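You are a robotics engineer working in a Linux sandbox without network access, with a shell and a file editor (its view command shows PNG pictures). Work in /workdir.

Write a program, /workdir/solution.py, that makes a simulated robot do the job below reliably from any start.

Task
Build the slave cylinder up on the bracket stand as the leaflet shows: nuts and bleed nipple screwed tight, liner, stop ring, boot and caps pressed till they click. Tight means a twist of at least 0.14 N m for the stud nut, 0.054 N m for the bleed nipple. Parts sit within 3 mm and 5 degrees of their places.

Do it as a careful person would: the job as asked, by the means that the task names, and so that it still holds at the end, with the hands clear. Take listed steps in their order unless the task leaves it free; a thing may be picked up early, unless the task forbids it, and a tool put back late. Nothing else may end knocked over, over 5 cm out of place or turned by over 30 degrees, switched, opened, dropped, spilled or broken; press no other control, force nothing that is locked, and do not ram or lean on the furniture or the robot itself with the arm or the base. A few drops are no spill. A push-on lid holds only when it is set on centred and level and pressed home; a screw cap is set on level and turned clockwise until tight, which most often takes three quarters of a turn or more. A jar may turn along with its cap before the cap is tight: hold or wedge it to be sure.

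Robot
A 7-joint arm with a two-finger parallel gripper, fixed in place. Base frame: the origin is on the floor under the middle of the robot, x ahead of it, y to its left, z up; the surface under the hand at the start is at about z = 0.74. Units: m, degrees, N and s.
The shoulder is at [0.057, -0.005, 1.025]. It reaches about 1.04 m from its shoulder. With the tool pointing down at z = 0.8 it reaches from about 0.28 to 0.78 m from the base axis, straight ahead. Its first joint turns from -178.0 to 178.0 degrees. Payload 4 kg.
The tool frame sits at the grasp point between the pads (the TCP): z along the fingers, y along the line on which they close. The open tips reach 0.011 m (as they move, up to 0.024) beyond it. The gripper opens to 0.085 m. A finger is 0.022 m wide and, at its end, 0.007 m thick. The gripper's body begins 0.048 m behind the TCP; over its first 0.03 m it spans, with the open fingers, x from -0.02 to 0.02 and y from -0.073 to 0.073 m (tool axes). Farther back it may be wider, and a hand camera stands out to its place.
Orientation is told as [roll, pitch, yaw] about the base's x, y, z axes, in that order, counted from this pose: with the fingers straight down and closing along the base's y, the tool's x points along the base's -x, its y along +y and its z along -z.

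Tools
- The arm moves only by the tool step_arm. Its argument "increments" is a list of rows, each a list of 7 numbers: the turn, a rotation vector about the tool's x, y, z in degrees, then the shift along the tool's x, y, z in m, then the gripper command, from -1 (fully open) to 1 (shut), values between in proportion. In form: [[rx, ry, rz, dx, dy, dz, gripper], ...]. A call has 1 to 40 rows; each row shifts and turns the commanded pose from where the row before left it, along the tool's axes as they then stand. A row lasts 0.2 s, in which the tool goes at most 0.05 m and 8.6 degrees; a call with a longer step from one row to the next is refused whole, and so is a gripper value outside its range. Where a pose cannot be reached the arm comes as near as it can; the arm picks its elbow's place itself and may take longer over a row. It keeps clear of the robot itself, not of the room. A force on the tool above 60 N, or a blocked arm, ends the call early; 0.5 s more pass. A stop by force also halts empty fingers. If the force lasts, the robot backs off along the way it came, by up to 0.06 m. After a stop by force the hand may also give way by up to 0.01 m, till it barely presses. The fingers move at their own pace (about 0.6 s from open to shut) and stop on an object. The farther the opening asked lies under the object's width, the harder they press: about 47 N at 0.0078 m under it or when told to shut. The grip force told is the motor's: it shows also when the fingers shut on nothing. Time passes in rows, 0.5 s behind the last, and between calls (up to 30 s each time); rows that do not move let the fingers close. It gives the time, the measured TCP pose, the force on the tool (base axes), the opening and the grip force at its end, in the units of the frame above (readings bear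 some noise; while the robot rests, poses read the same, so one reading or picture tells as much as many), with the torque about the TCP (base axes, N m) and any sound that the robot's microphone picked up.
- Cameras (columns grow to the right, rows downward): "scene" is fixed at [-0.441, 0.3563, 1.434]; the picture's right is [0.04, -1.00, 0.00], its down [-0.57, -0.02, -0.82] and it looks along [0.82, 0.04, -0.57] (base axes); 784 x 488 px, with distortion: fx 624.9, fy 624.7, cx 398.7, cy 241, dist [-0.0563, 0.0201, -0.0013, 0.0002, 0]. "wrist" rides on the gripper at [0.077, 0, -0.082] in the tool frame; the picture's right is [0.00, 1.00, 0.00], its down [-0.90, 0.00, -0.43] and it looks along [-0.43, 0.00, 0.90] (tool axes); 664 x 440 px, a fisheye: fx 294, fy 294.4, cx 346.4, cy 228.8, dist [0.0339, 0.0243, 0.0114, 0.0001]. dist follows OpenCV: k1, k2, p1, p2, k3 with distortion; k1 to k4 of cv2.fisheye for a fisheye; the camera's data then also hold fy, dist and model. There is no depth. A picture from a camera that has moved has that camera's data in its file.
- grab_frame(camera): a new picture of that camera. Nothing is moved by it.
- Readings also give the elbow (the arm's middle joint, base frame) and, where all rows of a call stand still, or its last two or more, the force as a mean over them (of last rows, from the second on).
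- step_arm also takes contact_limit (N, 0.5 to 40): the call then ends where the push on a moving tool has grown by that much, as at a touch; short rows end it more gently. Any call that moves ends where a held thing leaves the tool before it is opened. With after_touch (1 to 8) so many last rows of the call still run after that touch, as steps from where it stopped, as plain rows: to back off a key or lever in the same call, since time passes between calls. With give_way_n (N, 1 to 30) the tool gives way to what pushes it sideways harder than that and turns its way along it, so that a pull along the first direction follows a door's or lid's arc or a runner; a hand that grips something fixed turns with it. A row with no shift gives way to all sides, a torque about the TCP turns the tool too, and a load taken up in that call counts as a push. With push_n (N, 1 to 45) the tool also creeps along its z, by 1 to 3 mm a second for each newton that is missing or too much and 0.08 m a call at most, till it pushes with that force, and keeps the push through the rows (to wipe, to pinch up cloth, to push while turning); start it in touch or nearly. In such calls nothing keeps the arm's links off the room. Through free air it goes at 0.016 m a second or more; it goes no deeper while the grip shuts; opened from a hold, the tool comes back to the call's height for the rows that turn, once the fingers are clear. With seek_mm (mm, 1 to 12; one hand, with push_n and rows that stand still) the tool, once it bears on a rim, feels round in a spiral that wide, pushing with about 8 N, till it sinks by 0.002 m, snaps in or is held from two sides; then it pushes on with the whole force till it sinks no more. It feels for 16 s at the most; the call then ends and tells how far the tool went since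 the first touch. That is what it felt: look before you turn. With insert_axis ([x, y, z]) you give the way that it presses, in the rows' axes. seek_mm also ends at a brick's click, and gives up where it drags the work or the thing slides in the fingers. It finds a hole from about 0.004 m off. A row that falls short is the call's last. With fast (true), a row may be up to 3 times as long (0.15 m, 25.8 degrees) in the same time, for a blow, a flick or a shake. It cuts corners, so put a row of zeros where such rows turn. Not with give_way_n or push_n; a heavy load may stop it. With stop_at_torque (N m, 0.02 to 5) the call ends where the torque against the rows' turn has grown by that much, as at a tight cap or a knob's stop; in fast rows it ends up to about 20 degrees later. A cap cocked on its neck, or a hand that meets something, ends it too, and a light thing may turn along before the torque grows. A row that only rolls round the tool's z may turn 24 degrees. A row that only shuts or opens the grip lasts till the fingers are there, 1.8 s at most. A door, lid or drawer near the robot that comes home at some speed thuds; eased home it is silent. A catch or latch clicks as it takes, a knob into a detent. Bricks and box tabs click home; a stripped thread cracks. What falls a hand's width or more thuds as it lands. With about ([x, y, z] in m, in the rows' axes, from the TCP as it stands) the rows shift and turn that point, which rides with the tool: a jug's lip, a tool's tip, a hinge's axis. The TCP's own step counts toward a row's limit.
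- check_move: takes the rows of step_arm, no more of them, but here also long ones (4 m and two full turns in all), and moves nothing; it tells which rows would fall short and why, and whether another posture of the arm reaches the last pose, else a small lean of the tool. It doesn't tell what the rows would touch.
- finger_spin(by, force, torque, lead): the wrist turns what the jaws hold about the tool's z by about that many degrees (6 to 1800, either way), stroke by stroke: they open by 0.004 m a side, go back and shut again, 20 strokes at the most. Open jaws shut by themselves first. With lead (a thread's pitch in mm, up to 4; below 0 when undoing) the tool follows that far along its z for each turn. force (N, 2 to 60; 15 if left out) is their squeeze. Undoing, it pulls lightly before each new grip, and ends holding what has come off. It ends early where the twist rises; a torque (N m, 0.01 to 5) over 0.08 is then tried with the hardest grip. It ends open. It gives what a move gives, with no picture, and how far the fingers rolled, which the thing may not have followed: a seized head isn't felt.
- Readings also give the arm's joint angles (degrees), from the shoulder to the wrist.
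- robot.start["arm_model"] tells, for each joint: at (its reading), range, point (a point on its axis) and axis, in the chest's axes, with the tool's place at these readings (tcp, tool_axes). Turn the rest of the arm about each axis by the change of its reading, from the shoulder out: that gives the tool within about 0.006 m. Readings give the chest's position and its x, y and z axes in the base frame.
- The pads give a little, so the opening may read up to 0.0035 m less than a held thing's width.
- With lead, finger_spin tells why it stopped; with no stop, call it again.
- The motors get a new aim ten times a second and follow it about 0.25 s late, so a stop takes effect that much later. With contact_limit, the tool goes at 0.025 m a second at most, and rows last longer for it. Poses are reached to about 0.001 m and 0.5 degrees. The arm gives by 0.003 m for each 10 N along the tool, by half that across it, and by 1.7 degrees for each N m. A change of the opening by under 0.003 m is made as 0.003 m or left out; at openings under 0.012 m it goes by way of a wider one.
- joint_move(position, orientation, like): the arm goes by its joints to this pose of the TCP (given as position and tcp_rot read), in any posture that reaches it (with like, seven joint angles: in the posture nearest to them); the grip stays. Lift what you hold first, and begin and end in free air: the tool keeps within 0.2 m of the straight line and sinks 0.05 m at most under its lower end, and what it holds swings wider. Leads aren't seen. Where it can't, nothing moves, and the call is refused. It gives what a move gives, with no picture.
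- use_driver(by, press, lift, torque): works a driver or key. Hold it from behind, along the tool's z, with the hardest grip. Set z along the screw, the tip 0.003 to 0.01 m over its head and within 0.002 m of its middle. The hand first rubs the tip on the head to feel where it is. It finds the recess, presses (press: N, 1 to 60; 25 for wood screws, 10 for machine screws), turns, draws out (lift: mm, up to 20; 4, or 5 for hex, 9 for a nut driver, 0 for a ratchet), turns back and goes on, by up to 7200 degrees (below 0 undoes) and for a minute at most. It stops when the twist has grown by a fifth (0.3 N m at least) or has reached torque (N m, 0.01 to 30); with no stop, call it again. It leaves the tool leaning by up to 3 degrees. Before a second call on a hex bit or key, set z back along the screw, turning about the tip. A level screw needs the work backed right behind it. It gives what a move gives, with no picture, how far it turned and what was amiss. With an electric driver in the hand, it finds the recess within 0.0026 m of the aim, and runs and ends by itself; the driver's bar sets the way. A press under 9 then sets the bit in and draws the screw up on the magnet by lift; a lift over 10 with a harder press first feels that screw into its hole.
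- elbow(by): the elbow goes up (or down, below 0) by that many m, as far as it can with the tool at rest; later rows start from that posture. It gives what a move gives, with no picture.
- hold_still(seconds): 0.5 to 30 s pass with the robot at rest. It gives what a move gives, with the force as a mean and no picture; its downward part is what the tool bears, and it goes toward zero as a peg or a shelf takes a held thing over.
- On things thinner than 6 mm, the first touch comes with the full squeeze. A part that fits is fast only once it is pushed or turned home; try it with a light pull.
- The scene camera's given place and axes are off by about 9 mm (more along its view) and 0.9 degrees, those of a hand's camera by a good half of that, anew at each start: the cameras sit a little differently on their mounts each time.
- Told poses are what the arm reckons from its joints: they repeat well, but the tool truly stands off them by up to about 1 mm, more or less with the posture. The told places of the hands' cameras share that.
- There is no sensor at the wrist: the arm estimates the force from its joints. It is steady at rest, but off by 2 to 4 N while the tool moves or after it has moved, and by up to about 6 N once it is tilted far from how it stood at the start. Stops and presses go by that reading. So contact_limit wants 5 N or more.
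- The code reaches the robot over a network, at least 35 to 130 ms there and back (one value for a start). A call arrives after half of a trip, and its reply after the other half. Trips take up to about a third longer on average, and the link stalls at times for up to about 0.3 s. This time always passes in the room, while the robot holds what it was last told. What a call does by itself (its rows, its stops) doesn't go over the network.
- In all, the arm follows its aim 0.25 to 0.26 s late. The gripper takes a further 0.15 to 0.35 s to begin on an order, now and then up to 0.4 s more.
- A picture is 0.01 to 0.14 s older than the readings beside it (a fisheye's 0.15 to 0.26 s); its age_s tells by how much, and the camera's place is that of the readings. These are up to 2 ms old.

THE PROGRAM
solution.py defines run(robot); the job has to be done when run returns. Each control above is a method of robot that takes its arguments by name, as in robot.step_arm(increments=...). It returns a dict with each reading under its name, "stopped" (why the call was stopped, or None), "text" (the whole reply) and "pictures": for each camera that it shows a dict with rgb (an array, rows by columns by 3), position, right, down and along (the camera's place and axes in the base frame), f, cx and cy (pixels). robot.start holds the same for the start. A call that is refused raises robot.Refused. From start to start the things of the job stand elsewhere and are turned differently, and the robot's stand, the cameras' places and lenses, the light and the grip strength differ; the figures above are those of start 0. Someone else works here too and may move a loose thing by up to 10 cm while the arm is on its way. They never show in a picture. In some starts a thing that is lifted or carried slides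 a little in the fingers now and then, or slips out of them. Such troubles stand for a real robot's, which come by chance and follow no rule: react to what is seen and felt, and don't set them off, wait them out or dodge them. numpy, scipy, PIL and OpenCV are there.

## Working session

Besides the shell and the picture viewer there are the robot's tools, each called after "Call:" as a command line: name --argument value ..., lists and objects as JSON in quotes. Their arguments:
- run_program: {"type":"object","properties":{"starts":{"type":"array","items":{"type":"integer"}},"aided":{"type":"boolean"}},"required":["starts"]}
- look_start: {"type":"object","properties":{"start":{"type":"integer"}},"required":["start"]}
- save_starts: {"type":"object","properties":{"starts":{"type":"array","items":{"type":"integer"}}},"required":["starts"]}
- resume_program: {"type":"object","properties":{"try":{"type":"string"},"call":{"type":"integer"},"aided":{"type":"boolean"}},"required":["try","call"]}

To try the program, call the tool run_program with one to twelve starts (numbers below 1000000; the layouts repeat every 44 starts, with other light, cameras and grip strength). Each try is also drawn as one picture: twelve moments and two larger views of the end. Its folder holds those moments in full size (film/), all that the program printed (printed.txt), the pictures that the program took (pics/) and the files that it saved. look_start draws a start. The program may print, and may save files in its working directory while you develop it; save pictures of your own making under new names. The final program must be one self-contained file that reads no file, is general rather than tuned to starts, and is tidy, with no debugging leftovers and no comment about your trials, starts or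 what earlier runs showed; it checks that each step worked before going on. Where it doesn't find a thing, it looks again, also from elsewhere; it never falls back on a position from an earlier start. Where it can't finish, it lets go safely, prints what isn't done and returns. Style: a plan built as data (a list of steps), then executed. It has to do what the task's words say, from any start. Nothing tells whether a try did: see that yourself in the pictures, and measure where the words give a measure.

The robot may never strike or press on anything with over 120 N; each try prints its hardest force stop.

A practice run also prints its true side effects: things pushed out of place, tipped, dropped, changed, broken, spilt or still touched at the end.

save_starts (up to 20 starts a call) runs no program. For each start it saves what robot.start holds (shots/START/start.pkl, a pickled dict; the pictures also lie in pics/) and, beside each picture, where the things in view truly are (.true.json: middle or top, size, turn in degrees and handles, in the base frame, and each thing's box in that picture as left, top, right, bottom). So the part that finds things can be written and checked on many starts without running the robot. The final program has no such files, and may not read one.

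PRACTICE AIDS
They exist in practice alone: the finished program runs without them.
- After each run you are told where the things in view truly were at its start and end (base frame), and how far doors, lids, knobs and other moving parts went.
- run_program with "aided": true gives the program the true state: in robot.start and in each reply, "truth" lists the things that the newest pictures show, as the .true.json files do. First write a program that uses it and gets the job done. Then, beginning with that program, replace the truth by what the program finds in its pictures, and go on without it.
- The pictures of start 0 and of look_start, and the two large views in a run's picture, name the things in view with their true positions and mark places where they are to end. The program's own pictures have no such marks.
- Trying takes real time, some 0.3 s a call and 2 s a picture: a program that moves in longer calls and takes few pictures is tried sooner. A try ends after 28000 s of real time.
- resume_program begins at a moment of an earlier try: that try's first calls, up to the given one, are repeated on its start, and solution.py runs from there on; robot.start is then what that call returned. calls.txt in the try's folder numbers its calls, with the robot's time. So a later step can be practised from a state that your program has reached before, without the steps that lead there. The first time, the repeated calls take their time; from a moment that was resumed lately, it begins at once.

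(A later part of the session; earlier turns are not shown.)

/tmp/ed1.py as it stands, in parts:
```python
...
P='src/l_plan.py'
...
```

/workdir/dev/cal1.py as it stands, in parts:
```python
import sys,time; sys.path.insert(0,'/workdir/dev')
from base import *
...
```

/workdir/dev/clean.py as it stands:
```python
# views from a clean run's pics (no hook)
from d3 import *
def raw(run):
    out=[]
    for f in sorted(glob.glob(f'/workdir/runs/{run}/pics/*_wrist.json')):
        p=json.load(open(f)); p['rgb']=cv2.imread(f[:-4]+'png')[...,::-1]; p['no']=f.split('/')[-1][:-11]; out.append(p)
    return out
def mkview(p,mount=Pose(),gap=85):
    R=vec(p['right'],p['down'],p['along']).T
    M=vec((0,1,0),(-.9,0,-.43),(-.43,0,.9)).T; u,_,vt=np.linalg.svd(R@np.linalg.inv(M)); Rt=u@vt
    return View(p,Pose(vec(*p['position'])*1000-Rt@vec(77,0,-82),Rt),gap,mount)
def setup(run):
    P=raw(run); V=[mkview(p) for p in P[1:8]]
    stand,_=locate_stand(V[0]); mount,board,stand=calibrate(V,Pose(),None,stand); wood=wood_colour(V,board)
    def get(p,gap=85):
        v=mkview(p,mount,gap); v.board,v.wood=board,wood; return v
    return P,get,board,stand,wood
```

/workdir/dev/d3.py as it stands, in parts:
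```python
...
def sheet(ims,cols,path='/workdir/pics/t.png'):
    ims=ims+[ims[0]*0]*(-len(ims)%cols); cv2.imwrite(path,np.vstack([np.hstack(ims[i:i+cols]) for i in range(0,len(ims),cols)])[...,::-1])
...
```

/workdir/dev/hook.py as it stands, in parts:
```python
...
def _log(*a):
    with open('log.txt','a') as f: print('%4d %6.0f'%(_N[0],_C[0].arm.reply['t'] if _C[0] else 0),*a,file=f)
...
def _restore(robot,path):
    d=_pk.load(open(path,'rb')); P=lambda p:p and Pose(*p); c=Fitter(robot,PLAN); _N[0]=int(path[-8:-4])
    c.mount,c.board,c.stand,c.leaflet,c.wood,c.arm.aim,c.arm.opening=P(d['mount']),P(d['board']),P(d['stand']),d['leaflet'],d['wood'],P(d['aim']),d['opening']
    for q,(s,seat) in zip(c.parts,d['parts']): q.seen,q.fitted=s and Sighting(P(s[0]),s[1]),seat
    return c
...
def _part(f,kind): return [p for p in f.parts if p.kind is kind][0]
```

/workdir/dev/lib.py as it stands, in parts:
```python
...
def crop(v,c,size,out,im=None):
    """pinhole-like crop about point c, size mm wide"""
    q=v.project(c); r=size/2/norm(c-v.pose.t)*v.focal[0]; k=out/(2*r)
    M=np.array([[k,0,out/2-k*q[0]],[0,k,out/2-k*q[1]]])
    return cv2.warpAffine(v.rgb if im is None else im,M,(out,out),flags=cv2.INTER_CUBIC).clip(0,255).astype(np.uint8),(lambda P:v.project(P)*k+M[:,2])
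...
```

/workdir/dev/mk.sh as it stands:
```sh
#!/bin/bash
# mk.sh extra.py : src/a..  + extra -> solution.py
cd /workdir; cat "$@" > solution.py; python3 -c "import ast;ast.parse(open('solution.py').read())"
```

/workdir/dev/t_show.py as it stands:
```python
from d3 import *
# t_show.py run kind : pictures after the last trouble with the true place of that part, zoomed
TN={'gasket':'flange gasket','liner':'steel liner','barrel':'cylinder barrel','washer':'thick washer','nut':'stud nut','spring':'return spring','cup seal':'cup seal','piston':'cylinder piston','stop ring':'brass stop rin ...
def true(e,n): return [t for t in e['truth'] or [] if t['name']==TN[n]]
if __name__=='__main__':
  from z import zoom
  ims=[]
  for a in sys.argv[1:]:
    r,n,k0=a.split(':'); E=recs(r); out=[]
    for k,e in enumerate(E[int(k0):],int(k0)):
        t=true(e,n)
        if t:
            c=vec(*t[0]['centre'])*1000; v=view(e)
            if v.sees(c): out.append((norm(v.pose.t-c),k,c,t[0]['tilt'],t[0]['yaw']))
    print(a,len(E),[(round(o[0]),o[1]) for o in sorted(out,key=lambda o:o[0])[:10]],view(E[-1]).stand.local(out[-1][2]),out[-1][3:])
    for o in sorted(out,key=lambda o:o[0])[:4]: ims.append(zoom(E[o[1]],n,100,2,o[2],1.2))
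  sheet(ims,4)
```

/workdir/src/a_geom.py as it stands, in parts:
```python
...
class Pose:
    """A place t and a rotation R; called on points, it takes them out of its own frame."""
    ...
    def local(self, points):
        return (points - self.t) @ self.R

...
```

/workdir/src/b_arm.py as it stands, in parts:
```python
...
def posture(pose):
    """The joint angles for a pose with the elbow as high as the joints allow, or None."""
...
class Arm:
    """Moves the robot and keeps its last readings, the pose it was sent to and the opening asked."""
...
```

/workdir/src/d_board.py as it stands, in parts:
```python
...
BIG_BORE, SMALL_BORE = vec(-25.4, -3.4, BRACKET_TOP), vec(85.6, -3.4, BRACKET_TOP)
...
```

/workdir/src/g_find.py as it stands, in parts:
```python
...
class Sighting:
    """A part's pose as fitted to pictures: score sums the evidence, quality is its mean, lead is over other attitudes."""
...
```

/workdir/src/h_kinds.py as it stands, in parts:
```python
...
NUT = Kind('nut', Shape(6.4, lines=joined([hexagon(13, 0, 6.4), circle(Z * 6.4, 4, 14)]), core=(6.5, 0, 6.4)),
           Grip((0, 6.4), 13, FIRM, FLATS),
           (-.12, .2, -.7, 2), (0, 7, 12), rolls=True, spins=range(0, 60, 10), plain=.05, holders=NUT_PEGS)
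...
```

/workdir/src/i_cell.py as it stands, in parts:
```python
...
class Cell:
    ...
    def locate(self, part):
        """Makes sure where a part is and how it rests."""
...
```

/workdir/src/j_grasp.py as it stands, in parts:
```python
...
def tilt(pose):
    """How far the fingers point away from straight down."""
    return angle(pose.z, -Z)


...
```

View /workdir/runs/065_start115/film.png

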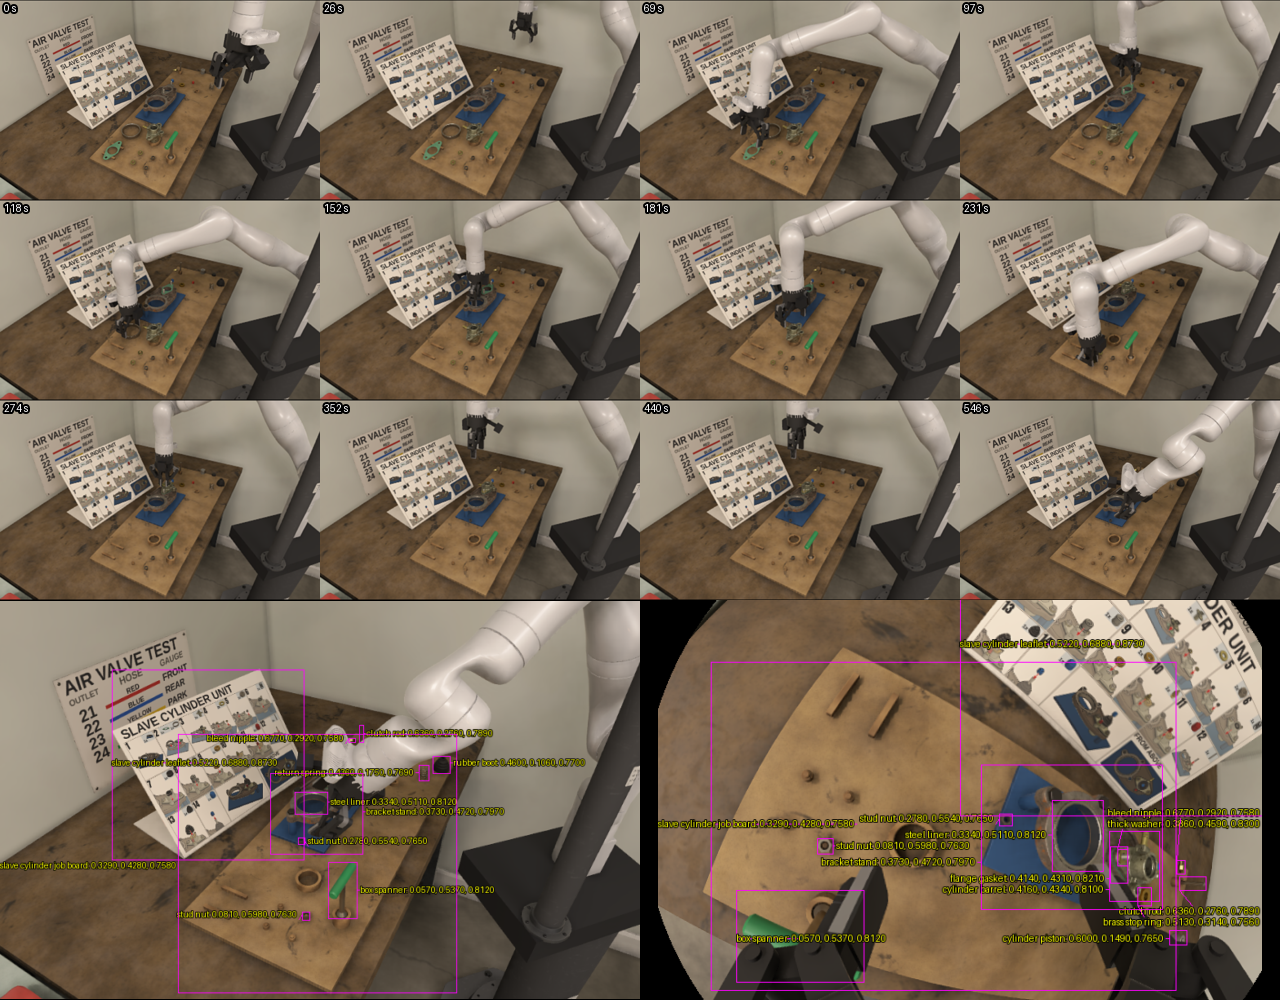

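View /workdir/runs/065_start113/film.png

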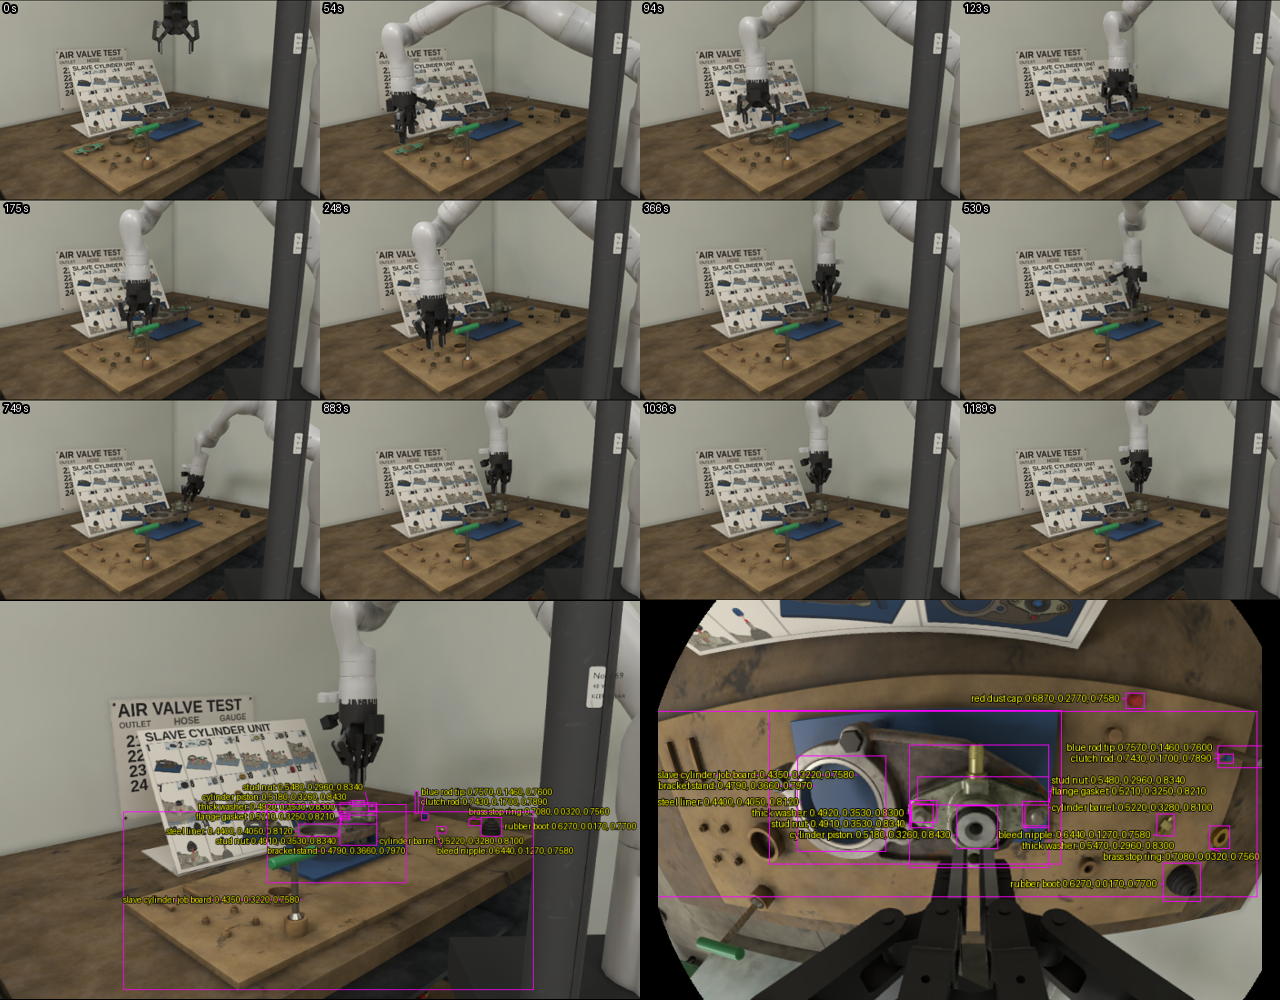

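```bash
cd /workdir && cat > dev/t_p.py <<'E'
import sys; sys.path.insert(0,'/workdir/dev')
from clean import *
run=sys.argv[1]; P,get,board,stand,wood=setup(run); P={p['no']:p for p in P}
ims=[]
for n in sys.argv[2:]:
    v=get(P[n]); c=stand(SMALL_BORE*(1,1,0)+Z*100)
    im,_=crop(v,c,70,330); cv2.putText(im,n,(5,15),0,.5,(255,255,0),1); ims.append(im)
    print(n,stand.local(v.tool.t).round(),round(tilt(v.tool)))
sheet(ims,4)
E
python dev/t_p.py 065_start113 291 294 302 314 318 323 337 342 346 355 358 362; grep -n "" runs/065_start113/calls.txt | sed -n 262,372p | awk '{split($1,a,":"); printf "%s %s %s; ",a[2],$2,substr($4,1,4)}'
```

```text
291 [266. -37.  50.] 0
294 [265. -37.  51.] 0
302 [ 85.  -3. 150.] 0
314 [306. 120.  44.] 12
318 [314. 117.  44.] 12
323 [313. 129.  56.] 20
337 [ 156. -163.   56.] 12
342 [ 141. -170.   56.] 12
346 [ 172. -163.   64.] 30
355 [ 72.   0. 157.] 60
358 [ 29. -59. 279.] 0
362 [ 71.   0. 157.] 60
262 708.4 step; 263 710.4 step; 264 715.4 step; 265 716.1 step; 266 716.9 step; 267 721.3 join; 268 723.8 step; 269 723.9 grab; 270 725.0 step; 271 733.5 join; 272 734.9 step; 273 734.9 grab; 274 737.3 step; 275 746.6 join; 276 749.2 step; 277 749.2 grab; 278 750.0 step; 279 754.8 step; 280 756.8 step; 281 758.4 step; 282 759.3 step; 283 766.4 join; 284 767.5 step; 285 772.5 step; 286 773.9 step; 287 775.0 step; 288 776.0 step; 289 779.0 join; 290 781.2 step; 291 781.2 grab; 292 782.2 step; 293 790.9 join; 294 792.3 step; 295 792.3 grab; 296 795.4 step; 297 803.1 join; 298 805.0 step; 299 805.1 grab; 300 805.9 step; 301 810.6 step; 302 811.3 step; 303 813.2 step; 304 814.5 step; 305 815.9 step; 306 823.7 join; 307 824.8 step; 308 824.9 grab; 309 828.5 join; 310 829.6 step; 311 829.7 grab; 312 834.3 join; 313 835.5 step; 314 835.5 grab; 315 837.0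 step; 316 843.1 step; 317 844.6 step; 318 845.5 step; 319 846.3 step; 320 849.5 join; 321 851.4 step; 322 858.5 step; 323 860.0 step; 324 860.9 step; 325 861.9 step; 326 862.8 step; 327 863.8 step; 328 864.7 step; 329 865.6 step; 330 866.6 step; 331 867.5 step; 332 868.8 step; 333 869.6 step; 334 871.7 step; 335 875.3 step; 336 876.6 step; 337 878.1 step; 338 883.5 join; 339 884.8 step; 340 888.4 step; 341 889.9 step; 342 891.3 step; 343 893.2 step; 344 897.5 step; 345 901.1 step; 346 902.6 step; 347 903.5 step; 348 904.5 step; 349 905.4 step; 350 906.4 step; 351 907.3 step; 352 908.3 step; 353 909.2 step; 354 910.2 step; 355 911.1 step; 356 912.2 step; 357 913.0 step; 358 918.2 join; 359 920.0 step; 360 923.5 step; 361 925.4 step; 362 927.1 step; 363 932.3 join; 364 933.6 step; 365 937.2 step; 366 939.6 step; 367 941.0 step; 368 942.9 step; 369 949.7 step; 370 951.2 step; 371 952.1 step; 372 953.1 step; 
```

View /workdir/pics/t.png

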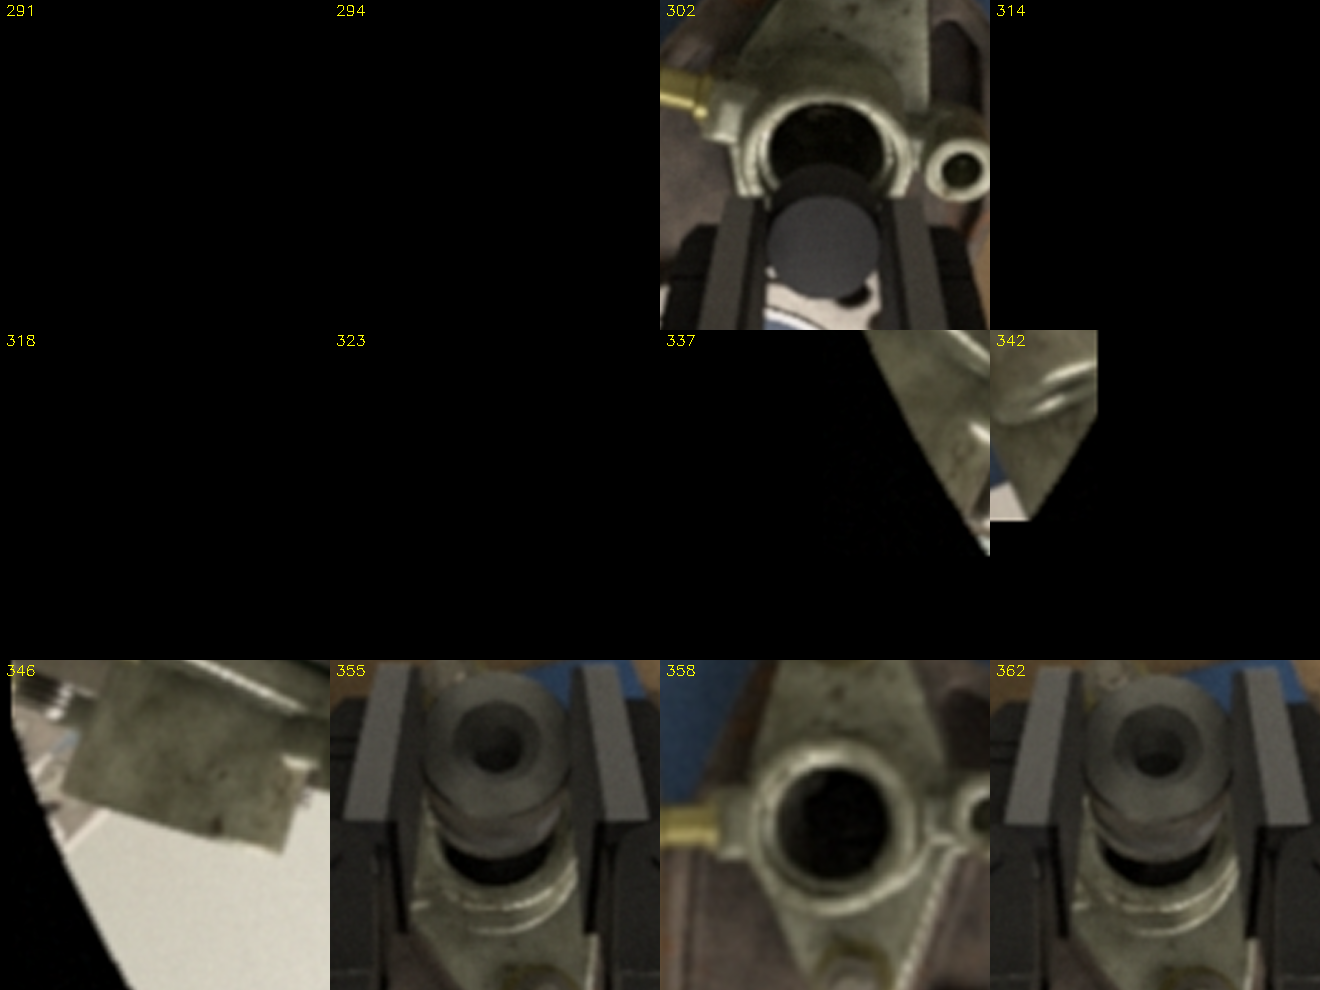

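```bash
cd /workdir && cat > dev/t_p2.py <<'E'
import sys; sys.path.insert(0,'/workdir/dev')
from clean import *
run=sys.argv[1]; P,get,board,stand,wood=setup(run); P={p['no']:p for p in P}
ims=[]
for n in sys.argv[2:]:
    v=get(P[n]); c=stand(SMALL_BORE*(1,1,0)+Z*100)
    im,_=crop(v,c,45,330); im=(np.clip(im/50.,0,1)**.7*255).astype(np.uint8); cv2.putText(im,n,(5,15),0,.5,(255,255,0),1); ims.append(im)
sheet(ims,3)
E
python dev/t_p2.py 065_start113 302 358 362; dev/mk.sh src/*.py dev/hook.py; cat src/j_grasp.py
```

```text
# ---------------------------------------------------------------- choosing a grasp

HOVER = 16.


@dataclass
class Goal:
    """Where a part is to go: poses that will do, the least and most height above them at which it may be let go,
    how far the fingers may lean then, and what each pose costs later on."""
    poses: list
    drop: tuple
    slant: float = 95.
    costs: list = ()


@dataclass
class Grasp:
    """A way to take a part to a goal: the tool's pose in the part's frame, and the part's pose where it is let go."""
    cost: float
    grip: Grip
    hold: Pose
    opening: float
    release: Pose


def spun(degrees):
    return Pose(R=turn(Z * degrees))


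def tilt(pose):
    """How far the fingers point away from straight down."""
    return angle(pose.z, -Z)


@functools.cache
def holds(kind, grip, lean):
    """The tool poses in a part's frame, leaning so far about its y, with enough of it between the pads: (cost, pose)."""
    tip, length, found = tip_reach(grip.width), grip.zone[1] - grip.zone[0], []
    zone = Z * (np.linspace(*grip.zone, 31)[:, None] - kind.shape.height / 2)
    R = turn(Y * lean) @ FINGERS_DOWN
    depths = np.arange(2.5 - length / 2, length / 2 + 4.6, max(.7, length / 10))
    for aside, depth in itertools.product((0, -3, 3, -6, 6, -8, 8), depths):
        hold = Pose(zone.mean(0) - R @ (aside, 0, tip - depth), R)
        x, _, z = hold.local(zone).T
        share = np.clip(np.minimum(11 - abs(x), tip - z) / 3.5, 0, 1).mean()
        if share > grip.bite and abs(aside) <= grip.play:
            found.append((3 * (1 - share) + abs(aside) / 8 + abs(depth) / 40, Pose(R=turn(X * lean * grip.skew / 90)) * hold))
    return found


def strain(tool, rise):
    """What it costs the arm to stand at this pose and that much above it; None where it cannot."""
    postures = [posture(tool), posture(tool + Z * rise)]
    if all(q is not None for q in postures):
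        beyond = [(45 - q[3], q[3] - 125, abs(q[4]) - 130, q[5] - 100, abs(q[6]) - 120, abs(q[6]) - 155) for q in postures]
        return (np.maximum(0, beyond) / (10, 10, 40, 10, 60, 3)).sum(1).max()


def taking(part, grip, tool, fixed, loose):
    """What it costs to bring the hand round a part at this pose, and the opening for that; None where it cannot be done."""
    grazing = tool + Z * max(0, 3.9 - part.kind.shape.height)
    if clearance(grazing, grip.width, fixed, enough=1) < .9:
        return None
    for spare in (12, 8, 5):
        opening = min(WIDE, grip.width + spare)
        room = clearance(tool, opening, loose, enough=7)
        if room > 1.5 + spare / 4 and clearance(grazing, opening, fixed + part.prisms(), enough=1) > .9:
            return (7 - room) / 4 + (12 - spare) / 6, opening


def reachable(goal, hold):
    """The poses of a goal that the arm can bring a part to with this hold, cheapest first: (cost, pose)."""
    found = []
    for place, later in itertools.zip_longest(goal.poses, goal.costs, fillvalue=0):
        tool = place * hold
        cost = strain(tool, goal.drop[1] + HOVER + 20) if tilt(tool) < goal.slant else None
        if cost is not None:
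            found.append((cost + later + (tilt(tool) / 35) ** 2 + 2 * max(0, -tool.x[2]), place))
    return sorted(found, key=lambda pair: pair[0])


def letting_go(grip, hold, places, drop, prisms):
    """The least cost of letting a part go over one of the places, (cost, pose), and its pose then; or None."""
    (least, most), best, failures = drop, None, 0
    for cost, pose in places:
        if failures > 7 + len(places) // 3 or (best and cost > best[0] - .3):
            break
        tool = pose * hold + Z * least
        lift = lift_needed(tool, min(WIDE, grip.width + 6), prisms)
        if lift <= most - least:
            lift = max(lift, lift_needed(tool, grip.width, prisms))
        cost += lift / (most - least + 1)
        if lift <= most - least and (best is None or cost < best[0]):
            best = cost, pose + Z * (least + lift)
        else:
            failures += 1
    return best


def choose_grasp(part, grip, goal, fixed, loose):
    """The best grasp that takes a part from where it rests to the goal, or None."""
    kind, pose, options = part.kind, part.seen.pose, []
    floor = pose(kind.shape.hull)[:, 2].min() - 7
    tips = vec(*[(x, y * grip.width / 2, tip_reach(grip.width)) for x in (-11, 11) for y in (-1, 1)])

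    @functools.cache
    def places(lean, keyed):
        return reachable(goal, spun(keyed) * holds(kind, grip, lean)[0][1])

    @functools.cache
    def release(lean, keyed, hold):
        return letting_go(grip, spun(keyed) * hold, places(lean, keyed), goal.drop, fixed + loose)

    for lean, spin in itertools.product((-90, 90) if grip.skew else range(-170, 181, 10), grip.spins):
        turned, keyed = pose * spun(spin), spin * kind.keyed
        tool = turned * holds(kind, grip, lean)[0][1]
        allowed = tilt(tool) < 53 and sum(angle(tool.z, barred) < 12 for barred in part.barred) < 2
        cost = strain(tool, HOVER + kind.shape.height) if allowed and places(lean, keyed) else None
        if cost is not None:
            cost += (tilt(tool) / 30) ** 2 + 2 * abs(tool.y[2]) + places(lean, keyed)[0][0]
            options += [(cost + more, lean, spin, hold) for more, hold in holds(kind, grip, lean)
                        if turned(hold(tips))[:, 2].min() > floor]
    best, patience = None, 150
    for cost, lean, spin, hold in sorted(options, key=lambda option: option[0]):
        if best and (cost > best.cost - .3 or patience < 0):
            break
        keyed = spin * kind.keyed
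        if release(lean, keyed, hold):
            effort, place = release(lean, keyed, hold)
            cost += effort - places(lean, keyed)[0][0]
            if best is None or cost < best.cost - .3:
                patience -= best is not None
                take = taking(part, grip, pose * spun(spin) * hold, fixed, loose)
                if take and (best is None or cost + take[0] < best.cost):
                    best = Grasp(cost + take[0], grip, spun(spin) * hold, take[1], place * spun(keyed - spin))
    return best


def choose_shove(part, prisms, far=30.):
    """The best way to push a part along the ground with the back of a finger: (tool pose, shift), or None."""
    hull, middle = part.seen.pose(part.kind.shape.hull), part.seen.pose.t
    floor, options = hull[:, 2].min(), []
    walls = [p for p in prisms if p[2] > floor + 3]
    for way in map(heading, range(0, 360, 15)):
        room = [np.maximum(*distances(hull + way * k, walls)).min() for k in np.linspace(0, far, 6)]
        if min(room) > min(room[0], 2) - 2:
            behind = vec(*middle[:2], floor) + way * (((hull - middle) @ way).min() - 14)
            cost = way @ unit(middle * (1, 1, 0)) * np.clip(norm(middle[:2]) / 200 - 2.7, -1, 1) - min(room[-1], 25) / 10
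            for R, aside in itertools.product(LOOKS[abs(LOOKS[:, :, 1] @ way) > .95], (0, -6, 6, -11, 11)):
                tool = Pose(behind - R @ (aside, 0, tip_reach(0)), R)
                options.append((cost + tilt(tool) / 24 + abs(aside) / 10, tool, way))
    for _, tool, way in sorted(options, key=lambda option: option[0]):
        track = [tool + way * k for k in np.linspace(0, far + 7, 4)]
        if all(strain(pose, 40) is not None for pose in track[::3]):
            lifts = list(itertools.takewhile(lambda lift: lift < middle[2] - floor + 1,
                                             (lift_needed(pose, 0, prisms, margin=1.2) for pose in track)))
            if len(lifts) == len(track):
                return tool + Z * max(lifts), way * far
    return None
```

View /workdir/pics/t.png

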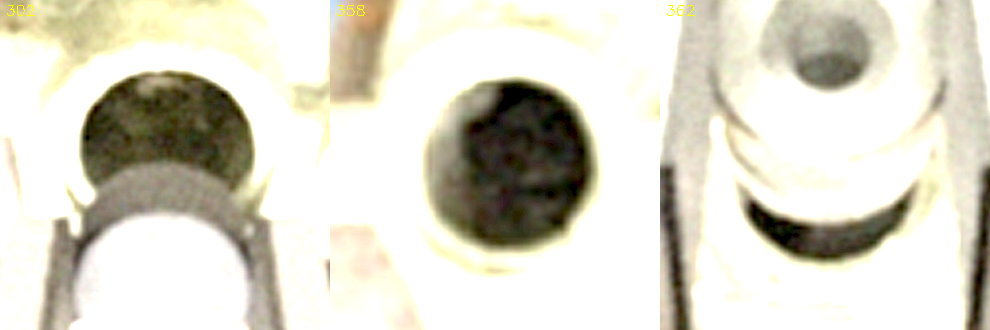

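Call:
run_program --starts '[113,115,116]' --aided true

```text
start 113: the program ran to its end; ended at 1581 s after 636 calls; force stops 0; side effects: none; picture: runs/066_start113/film.png
truly, at the start (base frame, m): flange gasket middle [0.27, 0.628, 0.761], turned -45.0 degrees; cylinder barrel middle [0.276, 0.464, 0.793], turned -45.0 degrees; thick washer middle [0.191, 0.566, 0.761], turned -45.0 degrees; thick washer middle [0.226, 0.53, 0.761], turned -45.0 degrees; return spring middle [0.546, 0.078, 0.769], turned 6.0 degrees; cup seal middle [0.622, 0.175, 0.757], turned 138.0 degrees; cylinder piston middle [0.77, 0.258, 0.752], turned 131.0 degrees; clutch rod middle [0.742, 0.17, 0.789], turned -45.0 degrees; steel liner middle [0.35, 0.541, 0.76], turned -45.0 degrees; stud nut middle [0.152, 0.527, 0.763], turned -45.0 degrees; stud nut middle [0.187, 0.491, 0.763], turned -45.0 degrees; brass stop ring middle [0.708, 0.032, 0.756], turned 46.0 degrees; bleed nipple middle [0.644, 0.127, 0.758], turned 108.0 degrees; red dust cap middle [0.687, 0.276, 0.758], turned -136.0 degrees; rubber boot middle [0.626, 0.017, 0.77], turned 98.0 degrees; blue rod tip middle [0.757, 0.146, 0.76], turned 40.0 degrees
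truly, at the end (base frame, m): flange gasket middle [0.521, 0.325, 0.821], turned -45.0 degrees; cylinder barrel middle [0.523, 0.328, 0.81], turned -45.0 degrees; thick washer middle [0.491, 0.352, 0.83], turned -98.0 degrees; clutch rod middle [0.519, 0.327, 0.868], turned -38.0 degrees; steel liner middle [0.44, 0.405, 0.812], turned -114.0 degrees; stud nut middle [0.492, 0.353, 0.834], turned -117.0 degrees; bleed nipple middle [0.496, 0.303, 0.845], turned 154.0 degrees; red dust cap middle [0.496, 0.303, 0.856], turned -116.0 degrees; rubber boot middle [0.519, 0.326, 0.862], turned 149.0 degrees; blue rod tip middle [0.519, 0.327, 0.903], turned -154.0 degrees; bracket stand middle [0.479, 0.366, 0.797], turned -45.0 degrees; slave cylinder job board middle [0.435, 0.322, 0.758], turned -45.0 degrees; slave cylinder leaflet middle [0.613, 0.571, 0.873], turned -50.0 degrees; box spanner middle [0.163, 0.431, 0.812], turned -45.0 degrees
Mishap: a move was stopped: the held thing left the tool; the commanded pose is now the measured one.
Mishap: a move was stopped: stopped in row 4: the held thing left the tool; the commanded pose is now the measured one.
Mishap: the piston is no longer where it was.
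Mishap: a move was stopped: the held thing left the tool; the commanded pose is now the measured one.
Mishap: a move was stopped: the held thing left the tool; the commanded pose is now the measured one.
The slave cylinder is built.

start 115: the program ran to its end; ended at 1497 s after 611 calls; force stops 0; side effects: none; picture: runs/066_start115/film.png
truly, at the start (base frame, m): flange gasket middle [0.164, 0.734, 0.761], turned -45.0 degrees; cylinder barrel middle [0.17, 0.57, 0.793], turned -45.0 degrees; thick washer middle [0.085, 0.672, 0.761], turned -45.0 degrees; thick washer middle [0.12, 0.636, 0.761], turned -45.0 degrees; return spring middle [0.436, 0.175, 0.769], turned -123.0 degrees; cup seal middle [0.559, 0.095, 0.757], turned 83.0 degrees; cylinder piston middle [0.6, 0.148, 0.765], turned 7.0 degrees; clutch rod middle [0.636, 0.276, 0.789], turned -45.0 degrees; steel liner middle [0.244, 0.647, 0.76], turned -45.0 degrees; stud nut middle [0.046, 0.633, 0.763], turned -45.0 degrees; stud nut middle [0.081, 0.598, 0.763], turned -45.0 degrees; brass stop ring middle [0.513, 0.314, 0.756], turned 121.0 degrees; bleed nipple middle [0.677, 0.292, 0.758], turned 164.0 degrees; red dust cap middle [0.516, 0.246, 0.758], turned 48.0 degrees; rubber boot middle [0.46, 0.106, 0.77], turned 118.0 degrees; blue rod tip middle [0.566, 0.35, 0.76], turned 71.0 degrees
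truly, at the end (base frame, m): flange gasket middle [0.413, 0.431, 0.821], turned -45.0 degrees; cylinder barrel middle [0.416, 0.433, 0.81], turned -45.0 degrees; thick washer middle [0.441, 0.402, 0.83], turned -90.0 degrees; thick washer middle [0.385, 0.459, 0.83], turned -111.0 degrees; clutch rod middle [0.412, 0.433, 0.868], turned -25.0 degrees; steel liner middle [0.334, 0.511, 0.812], turned -116.0 degrees; stud nut middle [0.442, 0.403, 0.834], turned 74.0 degrees; stud nut middle [0.385, 0.459, 0.834], turned 72.0 degrees; bleed nipple middle [0.389, 0.409, 0.845], turned 52.0 degrees; red dust cap middle [0.389, 0.409, 0.856], turned 69.0 degrees; rubber boot middle [0.412, 0.432, 0.862], turned 171.0 degrees; blue rod tip middle [0.412, 0.433, 0.903], turned 92.0 degrees; bracket stand middle [0.372, 0.472, 0.797], turned -45.0 degrees; slave cylinder job board middle [0.329, 0.428, 0.758], turned -45.0 degrees; slave cylinder leaflet middle [0.522, 0.688, 0.873], turned -55.0 degrees; box spanner middle [0.056, 0.538, 0.812], turned -45.0 degrees
Mishap: a move was stopped: the held thing left the tool; the commanded pose is now the measured one.
The slave cylinder is built.

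start 116: the program ran to its end; ended at 1238 s after 495 calls; force stops 0; side effects: none; picture: runs/066_start116/film.png
truly, at the start (base frame, m): flange gasket middle [0.235, 0.663, 0.761], turned -45.0 degrees; cylinder barrel middle [0.241, 0.5, 0.793], turned -45.0 degrees; thick washer middle [0.156, 0.601, 0.761], turned -45.0 degrees; thick washer middle [0.191, 0.566, 0.761], turned -45.0 degrees; return spring middle [0.585, 0.314, 0.769], turned 51.0 degrees; cup seal middle [0.588, 0.019, 0.757], turned 133.0 degrees; cylinder piston middle [0.707, 0.257, 0.765], turned 11.0 degrees; clutch rod middle [0.707, 0.205, 0.789], turned -45.0 degrees; steel liner middle [0.315, 0.576, 0.76], turned -45.0 degrees; stud nut middle [0.117, 0.562, 0.763], turned -45.0 degrees; stud nut middle [0.152, 0.527, 0.763], turned -45.0 degrees; brass stop ring middle [0.608, 0.173, 0.756], turned -79.0 degrees; bleed nipple middle [0.569, 0.139, 0.758], turned -89.0 degrees; red dust cap middle [0.513, 0.088, 0.758], turned -77.0 degrees; rubber boot middle [0.68, 0.136, 0.77], turned 2.0 degrees; blue rod tip middle [0.577, 0.253, 0.76], turned 105.0 degrees
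truly, at the end (base frame, m): flange gasket middle [0.484, 0.359, 0.821], turned -45.0 degrees; cylinder barrel middle [0.487, 0.362, 0.81], turned -45.0 degrees; thick washer middle [0.512, 0.331, 0.83], turned 71.0 degrees; thick washer middle [0.456, 0.388, 0.83], turned -105.0 degrees; clutch rod middle [0.483, 0.361, 0.868], turned 124.0 degrees; steel liner middle [0.404, 0.44, 0.812], turned -114.0 degrees; stud nut middle [0.512, 0.331, 0.834], turned -117.0 degrees; stud nut middle [0.456, 0.388, 0.834], turned 62.0 degrees; bleed nipple middle [0.459, 0.337, 0.845], turned 100.0 degrees; red dust cap middle [0.459, 0.337, 0.856], turned -57.0 degrees; rubber boot middle [0.483, 0.361, 0.862], turned 53.0 degrees; blue rod tip middle [0.483, 0.361, 0.903], turned 126.0 degrees; bracket stand middle [0.443, 0.401, 0.797], turned -45.0 degrees; slave cylinder job board middle [0.4, 0.357, 0.758], turned -45.0 degrees; slave cylinder leaflet middle [0.644, 0.541, 0.873], turned -52.0 degrees; box spanner middle [0.127, 0.467, 0.812], turned -45.0 degrees
Mishap: the piston has slid in the fingers.
The slave cylinder is built.
```

```bash
cd /workdir && ls runs/066_start11[356]/state* | tr '\n' ' '; echo; grep -n "refused" runs/06[146]_start*/log.txt | awk -F'refused' '{print $2}' | sort | uniq -c; grep -c refused runs/06[146]_start*/log.txt; ls dev/*.py | tr '\n' ' '; sed -n 190,240p runs/065_start116/calls.txt | awk '{printf "%s %s %s; ",$1,$2,substr($4,1,4)}'
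```

```text
runs/066_start113/state0021.pkl runs/066_start113/state0041.pkl runs/066_start113/state0084.pkl runs/066_start113/state0105.pkl runs/066_start113/state0124.pkl runs/066_start113/state0146.pkl runs/066_start113/state0205.pkl runs/066_start113/state0243.pkl runs/066_start113/state0266.pkl runs/066_start113/state0287.pkl runs/066_start113/state0378.pkl runs/066_start113/state0416.pkl runs/066_start113/state0452.pkl runs/066_start113/state0485.pkl runs/066_start113/state0564.pkl runs/066_start113/state0600.pkl runs/066_start113/state0633.pkl runs/066_start115/state0021.pkl runs/066_start115/state0044.pkl runs/066_start115/state0162.pkl runs/066_start115/state0183.pkl runs/066_start115/state0202.pkl runs/066_start115/state0224.pkl runs/066_start115/state0259.pkl runs/066_start115/state0303.pkl runs/066_start115/state0327.pkl runs/066_start115/state0350.pkl runs/066_start115/state0373.pkl runs/066_start115/state0404.pkl runs/066_start115/state0476.pkl runs/066_start115/state0510.pkl runs/066_start115/state0532.pkl runs/066_start115/state0570.pkl runs/066_start115/state0602.pkl runs/066_start116/state0021.pkl runs/066_start116/state0041.pkl runs/066_start116/state0083.pkl runs/066_start116/state0105.pkl runs/066_start116/state0124.pkl runs/066_start116/state0146.pkl runs/066_start116/state0180.pkl runs/066_start116/state0218.pkl runs/066_start116/state0242.pkl runs/066_start116/state0263.pkl runs/066_start116/state0306.pkl runs/066_start116/state0337.pkl runs/066_start116/state0380.pkl runs/066_start116/state0415.pkl runs/066_start116/state0434.pkl runs/066_start116/state0468.pkl runs/066_start116/state0492.pkl 
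     69  joint_move it found no way there; nothing moved
runs/061_start10/log.txt:3
runs/061_start20/log.txt:2
runs/061_start24/log.txt:1
runs/061_start27/log.txt:6
runs/061_start28/log.txt:3
runs/061_start37/log.txt:2
runs/061_start40/log.txt:1
runs/061_start43/log.txt:0
runs/061_start45/log.txt:0
runs/061_start47/log.txt:2
runs/061_start48/log.txt:5
runs/061_start50/log.txt:1
runs/064_start106/log.txt:34
runs/066_start113/log.txt:1
runs/066_start115/log.txt:7
runs/066_start116/log.txt:1
dev/base.py dev/cal1.py dev/cal2.py dev/cal3.py dev/cal4.py dev/clean.py dev/d2.py dev/d3.py dev/ds.py dev/ds2.py dev/e1.py dev/e10.py dev/e2.py dev/e20.py dev/e21.py dev/e22.py dev/e3.py dev/e4.py dev/e5.py dev/e6.py dev/e7.py dev/e8.py dev/e9.py dev/edge.py dev/ends.py dev/fake.py dev/g1.py dev/g2.py dev/g3.py dev/g4.py dev/g5.py dev/g6.py dev/g7.py dev/geo1.py dev/geo2.py dev/geo3.py dev/hook.py dev/ih.py dev/ih2.py dev/kin.py dev/lib.py dev/mont.py dev/r1.py dev/rob.py dev/s_screw.py dev/shapes.py dev/soft.py dev/solution_062.py dev/solution_065.py dev/sopt.py dev/sub.py dev/t_c2.py dev/t_c3.py dev/t_cal.py dev/t_cap.py dev/t_col.py dev/t_dry.py dev/t_e.py dev/t_ends.py dev/t_ex.py dev/t_f.py dev/t_f2.py dev/t_f3.py dev/t_g.py dev/t_gauge.py dev/t_gauge2.py dev/t_gauge3.py dev/t_h.py dev/t_h2.py dev/t_i.py dev/t_k.py dev/t_l.py dev/t_m.py dev/t_m2.py dev/t_m3.py dev/t_n.py dev/t_n2.py dev/t_ortho.py dev/t_p.py dev/t_p2.py dev/t_peak.py dev/t_plan.py dev/t_r.py dev/t_s.py dev/t_show.py dev/t_stand.py dev/t_v.py dev/t_x.py dev/t_y.py dev/tab.py dev/v1.py dev/x.py dev/z.py 190 465.2 step; 191 465.2 grab; 192 466.1 step; 193 469.0 step; 194 470.4 step; 195 471.5 step; 196 472.5 step; 197 475.2 join; 198 476.3 step; 199 477.1 step; 200 483.2 join; 201 485.4 step; 202 485.4 grab; 203 490.7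 join; 204 492.0 step; 205 492.1 grab; 206 497.3 join; 207 498.7 step; 208 498.7 grab; 209 502.1 join; 210 503.8 step; 211 503.9 grab; 212 508.4 join; 213 509.7 step; 214 509.8 grab; 215 514.8 join; 216 516.2 step; 217 516.2 grab; 218 521.5 join; 219 522.8 step; 220 522.9 grab; 221 528.1 join; 222 529.5 step; 223 529.5 grab; 224 531.8 step; 225 533.6 join; 226 535.0 join; 227 541.4 join; 228 542.5 step; 229 546.3 join; 230 548.6 join; 231 549.4 step; 232 550.1 step; 233 552.1 join; 234 553.3 join; 235 559.6 join; 236 560.8 step; 237 564.6 join; 238 566.8 join; 239 567.6 step; 240 568.3 step; 
```

```bash
cd /workdir && cat > dev/e30.py <<'E'

# resume: nut dropped; log every swing
_sw=Arm.swing
def _sw2(self,goal,joints=None,halvings=2):
    q=posture(goal) if joints is None else joints
    _log('  swing',halvings,'from',self.joints,'to',q,'goal',goal.t,'tilt %.0f'%tilt(goal))
    return _sw(self,goal,joints,halvings)
Arm.swing=_sw2
def run(robot):
    f=_restore(robot,'/workdir/runs/066_start115/state0224.pkl'); f.arm.aim=f.arm.pose; f.arm.opening=f.arm.gap
    p=_part(f,NUT); p.handled=True; f.origin=p.seen.pose; p.seen=Sighting(Pose((278,554,752)),'fallen')
    try: f.locate(p)
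    except Trouble as e: print(e)
E
dev/mk.sh src/*.py dev/hook.py dev/e30.py
```

```text
(no output)
```

Call:
resume_program --try "065_start115" --call 161 --aided true

```text
start 115: the program ran to its end; ended at 366 s after 20 calls; force stops 0; side effects: none; picture: runs/067_start115/film.png
truly, at the start (base frame, m): flange gasket middle [0.164, 0.734, 0.761], turned -45.0 degrees; cylinder barrel middle [0.17, 0.57, 0.793], turned -45.0 degrees; thick washer middle [0.085, 0.672, 0.761], turned -45.0 degrees; thick washer middle [0.12, 0.636, 0.761], turned -45.0 degrees; return spring middle [0.436, 0.175, 0.769], turned -123.0 degrees; cup seal middle [0.559, 0.095, 0.757], turned 83.0 degrees; cylinder piston middle [0.6, 0.148, 0.765], turned 7.0 degrees; clutch rod middle [0.636, 0.276, 0.789], turned -45.0 degrees; steel liner middle [0.244, 0.647, 0.76], turned -45.0 degrees; stud nut middle [0.046, 0.633, 0.763], turned -45.0 degrees; stud nut middle [0.081, 0.598, 0.763], turned -45.0 degrees; brass stop ring middle [0.513, 0.314, 0.756], turned 121.0 degrees; bleed nipple middle [0.677, 0.292, 0.758], turned 164.0 degrees; red dust cap middle [0.516, 0.246, 0.758], turned 48.0 degrees; rubber boot middle [0.46, 0.106, 0.77], turned 118.0 degrees; blue rod tip middle [0.566, 0.35, 0.76], turned 71.0 degrees
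truly, at the end (base frame, m): flange gasket middle [0.414, 0.431, 0.821], turned -45.0 degrees; cylinder barrel middle [0.416, 0.434, 0.81], turned -46.0 degrees; thick washer middle [0.386, 0.459, 0.83], turned -113.0 degrees; return spring middle [0.436, 0.175, 0.769], turned -123.0 degrees; cylinder piston middle [0.6, 0.149, 0.765], turned 7.0 degrees; clutch rod middle [0.636, 0.276, 0.789], turned -45.0 degrees; steel liner middle [0.334, 0.511, 0.812], turned -114.0 degrees; stud nut middle [0.278, 0.554, 0.765], turned 15.0 degrees; stud nut middle [0.081, 0.598, 0.763], turned -45.0 degrees; brass stop ring middle [0.513, 0.314, 0.756], turned 121.0 degrees; bleed nipple middle [0.677, 0.292, 0.758], turned 164.0 degrees; red dust cap middle [0.516, 0.246, 0.758], turned 48.0 degrees; rubber boot middle [0.46, 0.106, 0.77], turned 118.0 degrees; box spanner middle [0.057, 0.537, 0.812], turned -45.0 degrees; bracket stand middle [0.373, 0.472, 0.797], turned -45.0 degrees; slave cylinder job board middle [0.329, 0.428, 0.758], turned -45.0 degrees
there is no clear way
```

```bash
cd /workdir && cut -c1-220 runs/067_start115/log.txt; for s in 065_start115; do python3 - <<'E'
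import sys; sys.path.insert(0,'/workdir/dev')
E
done
```

```text
 224    309   swing 2 from [68.2 45.2  0.7 65.  -0.6 69.7 39.2] to [  68.5   45.5   -0.    64.6   -0.    69.9 -113.5] goal [278.  554.  902.1] tilt 0
 227    319   swing 2 from [  69.3   45.3    1.9   64.9   -1.4   69.6 -112.5] to [ 68.5  45.5  -0.   64.6  -0.   69.9 -23.5] goal [278.  554.  902.1] tilt 0
 230    326   swing 2 from [ 67.8  45.6  -1.4  64.4   1.3  70.  -24.3] to [68.5 45.5 -0.  64.6 -0.  69.9 66.5] goal [278.  554.  902.1] tilt 0
 233    333 find nut None lying [-228.2 -187.8    6.5] tilt 90 q 0.22 lead 2 err [22.1 74.3  4.4] 0 cpu 0 pic 2
 233    333   swing 2 from [67.4 45.4 -2.1 64.8  1.7 69.6 65.3] to [ 108.5   24.5    0.   121.3   73.4   27.3 -143.9] goal [ 39.8 490.6 897. ] tilt 36
 234    333    ! refused joint_move it found no way there; nothing moved
 233    333   swing 1 from [67.4 45.4 -2.1 64.8  1.7 69.6 65.3] to [ 87.9  35.   -1.   93.1  37.6  48.5 -39.3] goal [211.3 534.1 903.4] tilt 28
 234    340   swing 1 from [ 88.1  35.1  -0.5  92.7  36.9  48.7 -38.3] to [ 108.5   24.5    0.   121.3   73.4   27.3 -143.9] goal [ 39.8 490.6 897. ] tilt 36
 235    340    ! refused joint_move it found no way there; nothing moved
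 234    340   swing 0 from [ 88.1  35.1  -0.5  92.7  36.9  48.7 -38.3] to [ 98.3  29.8  -0.2 107.   55.2  38.  -91.1] goal [138.9 529.1 907.9] tilt 35
 235    340    ! refused joint_move it found no way there; nothing moved
 234    340   swing -1 from [ 88.1  35.1  -0.5  92.7  36.9  48.7 -38.3] to [ 93.2  32.5  -0.4  99.9  46.   43.4 -64.7] goal [180.1 533.6 907.1] tilt 32
 234    340   swing 2 from [ 88.1  35.1  -0.5  92.7  36.9  48.7 -38.3] to [ 50.8  39.3 -20.7  50.5  12.9  92.  167.9] goal [ 353.   494.9 1052. ] tilt 0
 236    353   swing 2 from [ 50.3  40.  -21.8  50.   13.8  92.  167.8] to [ 108.5   24.5    0.   121.3   73.4   27.3 -143.9] goal [ 39.8 490.6 897. ] tilt 36
 237    353    ! refused joint_move it found no way there; nothing moved
 236    353   swing 1 from [ 50.3  40.  -21.8  50.   13.8  92.  167.8] to [ 79.4  32.3 -10.9  85.7  43.6  59.7  12. ] goal [253.3 545.6 975.3] tilt 32
 237    361   swing 1 from [ 79.4  32.6 -11.   85.5  44.   59.6  11.8] to [ 108.5   24.5    0.   121.3   73.4   27.3 -143.9] goal [ 39.8 490.6 897. ] tilt 36
 238    361    ! refused joint_move it found no way there; nothing moved
 237    361   swing 0 from [ 79.4  32.6 -11.   85.5  44.   59.6  11.8] to [ 93.9  28.6  -5.5 103.4  58.7  43.5 -66. ] goal [155.9 549.  944.4] tilt 39
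 238    366   swing 0 from [ 93.9  28.7  -5.4 103.2  58.7  43.4 -66. ] to [ 108.5   24.5    0.   121.3   73.4   27.3 -143.9] goal [ 39.8 490.6 897. ] tilt 36
 239    366    ! refused joint_move it found no way there; nothing moved
 238    366   swing -1 from [ 93.9  28.7  -5.4 103.2  58.7  43.4 -66. ] to [ 101.2   26.6   -2.7  112.3   66.1   35.4 -104.9] goal [ 98.  530.2 923. ] tilt 39
 238    366 TROUBLE inspect nut there is no clear way | tip [-176.4  -95.   183.9] tilt 39 gap 85.3 sq 0 F [-1.4  0.   0.1]   pic 2 ['[-94.8 -11.3  12.9] 0 15.0', '[-265.2 -119.6   10.9] 0 -45.0']
```

```bash
cd /workdir && python dev/t_r.py 067_start115:nut:0,1,2 2>&1 | cut -c1-200; sed -i 's#066_start115/state0224#066_start116/state0180#; s#p=_part(f,NUT);#p=[q for q in f.parts if not q.fitted][0];#; s#Pose((278,554,752))#Pose((*f.arm.pose.t[:2],752))#' dev/e30.py; dev/mk.sh src/*.py dev/hook.py dev/e30.py
```

```text
067_start115 nut true [-95. -11.  13.] 0 dist [223, 223, 223]
   lead [-242. -187.   12.] 10 -> lying [-228. -188.    7.] 90 q 0.22 score 6 0.1 s
  -> ('lying', array([-228.2, -187.8,    6.5]), 90, np.float64(0.22), 2)
```

Call:
resume_program --try "065_start116" --call 199 --aided true

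```text
start 116: the program ran to its end; ended at 558 s after 40 calls; force stops 0; side effects: none; picture: runs/068_start116/film.png
truly, at the start (base frame, m): flange gasket middle [0.235, 0.663, 0.761], turned -45.0 degrees; cylinder barrel middle [0.241, 0.5, 0.793], turned -45.0 degrees; thick washer middle [0.156, 0.601, 0.761], turned -45.0 degrees; thick washer middle [0.191, 0.566, 0.761], turned -45.0 degrees; return spring middle [0.585, 0.314, 0.769], turned 51.0 degrees; cup seal middle [0.588, 0.019, 0.757], turned 133.0 degrees; cylinder piston middle [0.707, 0.257, 0.765], turned 11.0 degrees; clutch rod middle [0.707, 0.205, 0.789], turned -45.0 degrees; steel liner middle [0.315, 0.576, 0.76], turned -45.0 degrees; stud nut middle [0.117, 0.562, 0.763], turned -45.0 degrees; stud nut middle [0.152, 0.527, 0.763], turned -45.0 degrees; brass stop ring middle [0.608, 0.173, 0.756], turned -79.0 degrees; bleed nipple middle [0.569, 0.139, 0.758], turned -89.0 degrees; red dust cap middle [0.513, 0.088, 0.758], turned -77.0 degrees; rubber boot middle [0.68, 0.136, 0.77], turned 2.0 degrees; blue rod tip middle [0.577, 0.253, 0.76], turned 105.0 degrees
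truly, at the end (base frame, m): cylinder barrel middle [0.486, 0.362, 0.81], turned -45.0 degrees; thick washer middle [0.512, 0.331, 0.83], turned 31.0 degrees; thick washer middle [0.456, 0.388, 0.83], turned -98.0 degrees; return spring middle [0.585, 0.314, 0.769], turned 51.0 degrees; cup seal middle [0.587, 0.019, 0.757], turned 133.0 degrees; cylinder piston middle [0.707, 0.257, 0.765], turned 11.0 degrees; clutch rod middle [0.707, 0.205, 0.789], turned -45.0 degrees; steel liner middle [0.404, 0.44, 0.812], turned -115.0 degrees; stud nut middle [0.512, 0.331, 0.834], turned -117.0 degrees; stud nut middle [0.193, 0.521, 0.755], turned -29.0 degrees; brass stop ring middle [0.608, 0.172, 0.756], turned -79.0 degrees; bleed nipple middle [0.569, 0.139, 0.758], turned -89.0 degrees; red dust cap middle [0.513, 0.088, 0.758], turned -77.0 degrees; rubber boot middle [0.68, 0.136, 0.77], turned 2.0 degrees; blue rod tip middle [0.577, 0.253, 0.76], turned 105.0 degrees; box spanner middle [0.127, 0.467, 0.812], turned -44.0 degrees
there is no clear way
```

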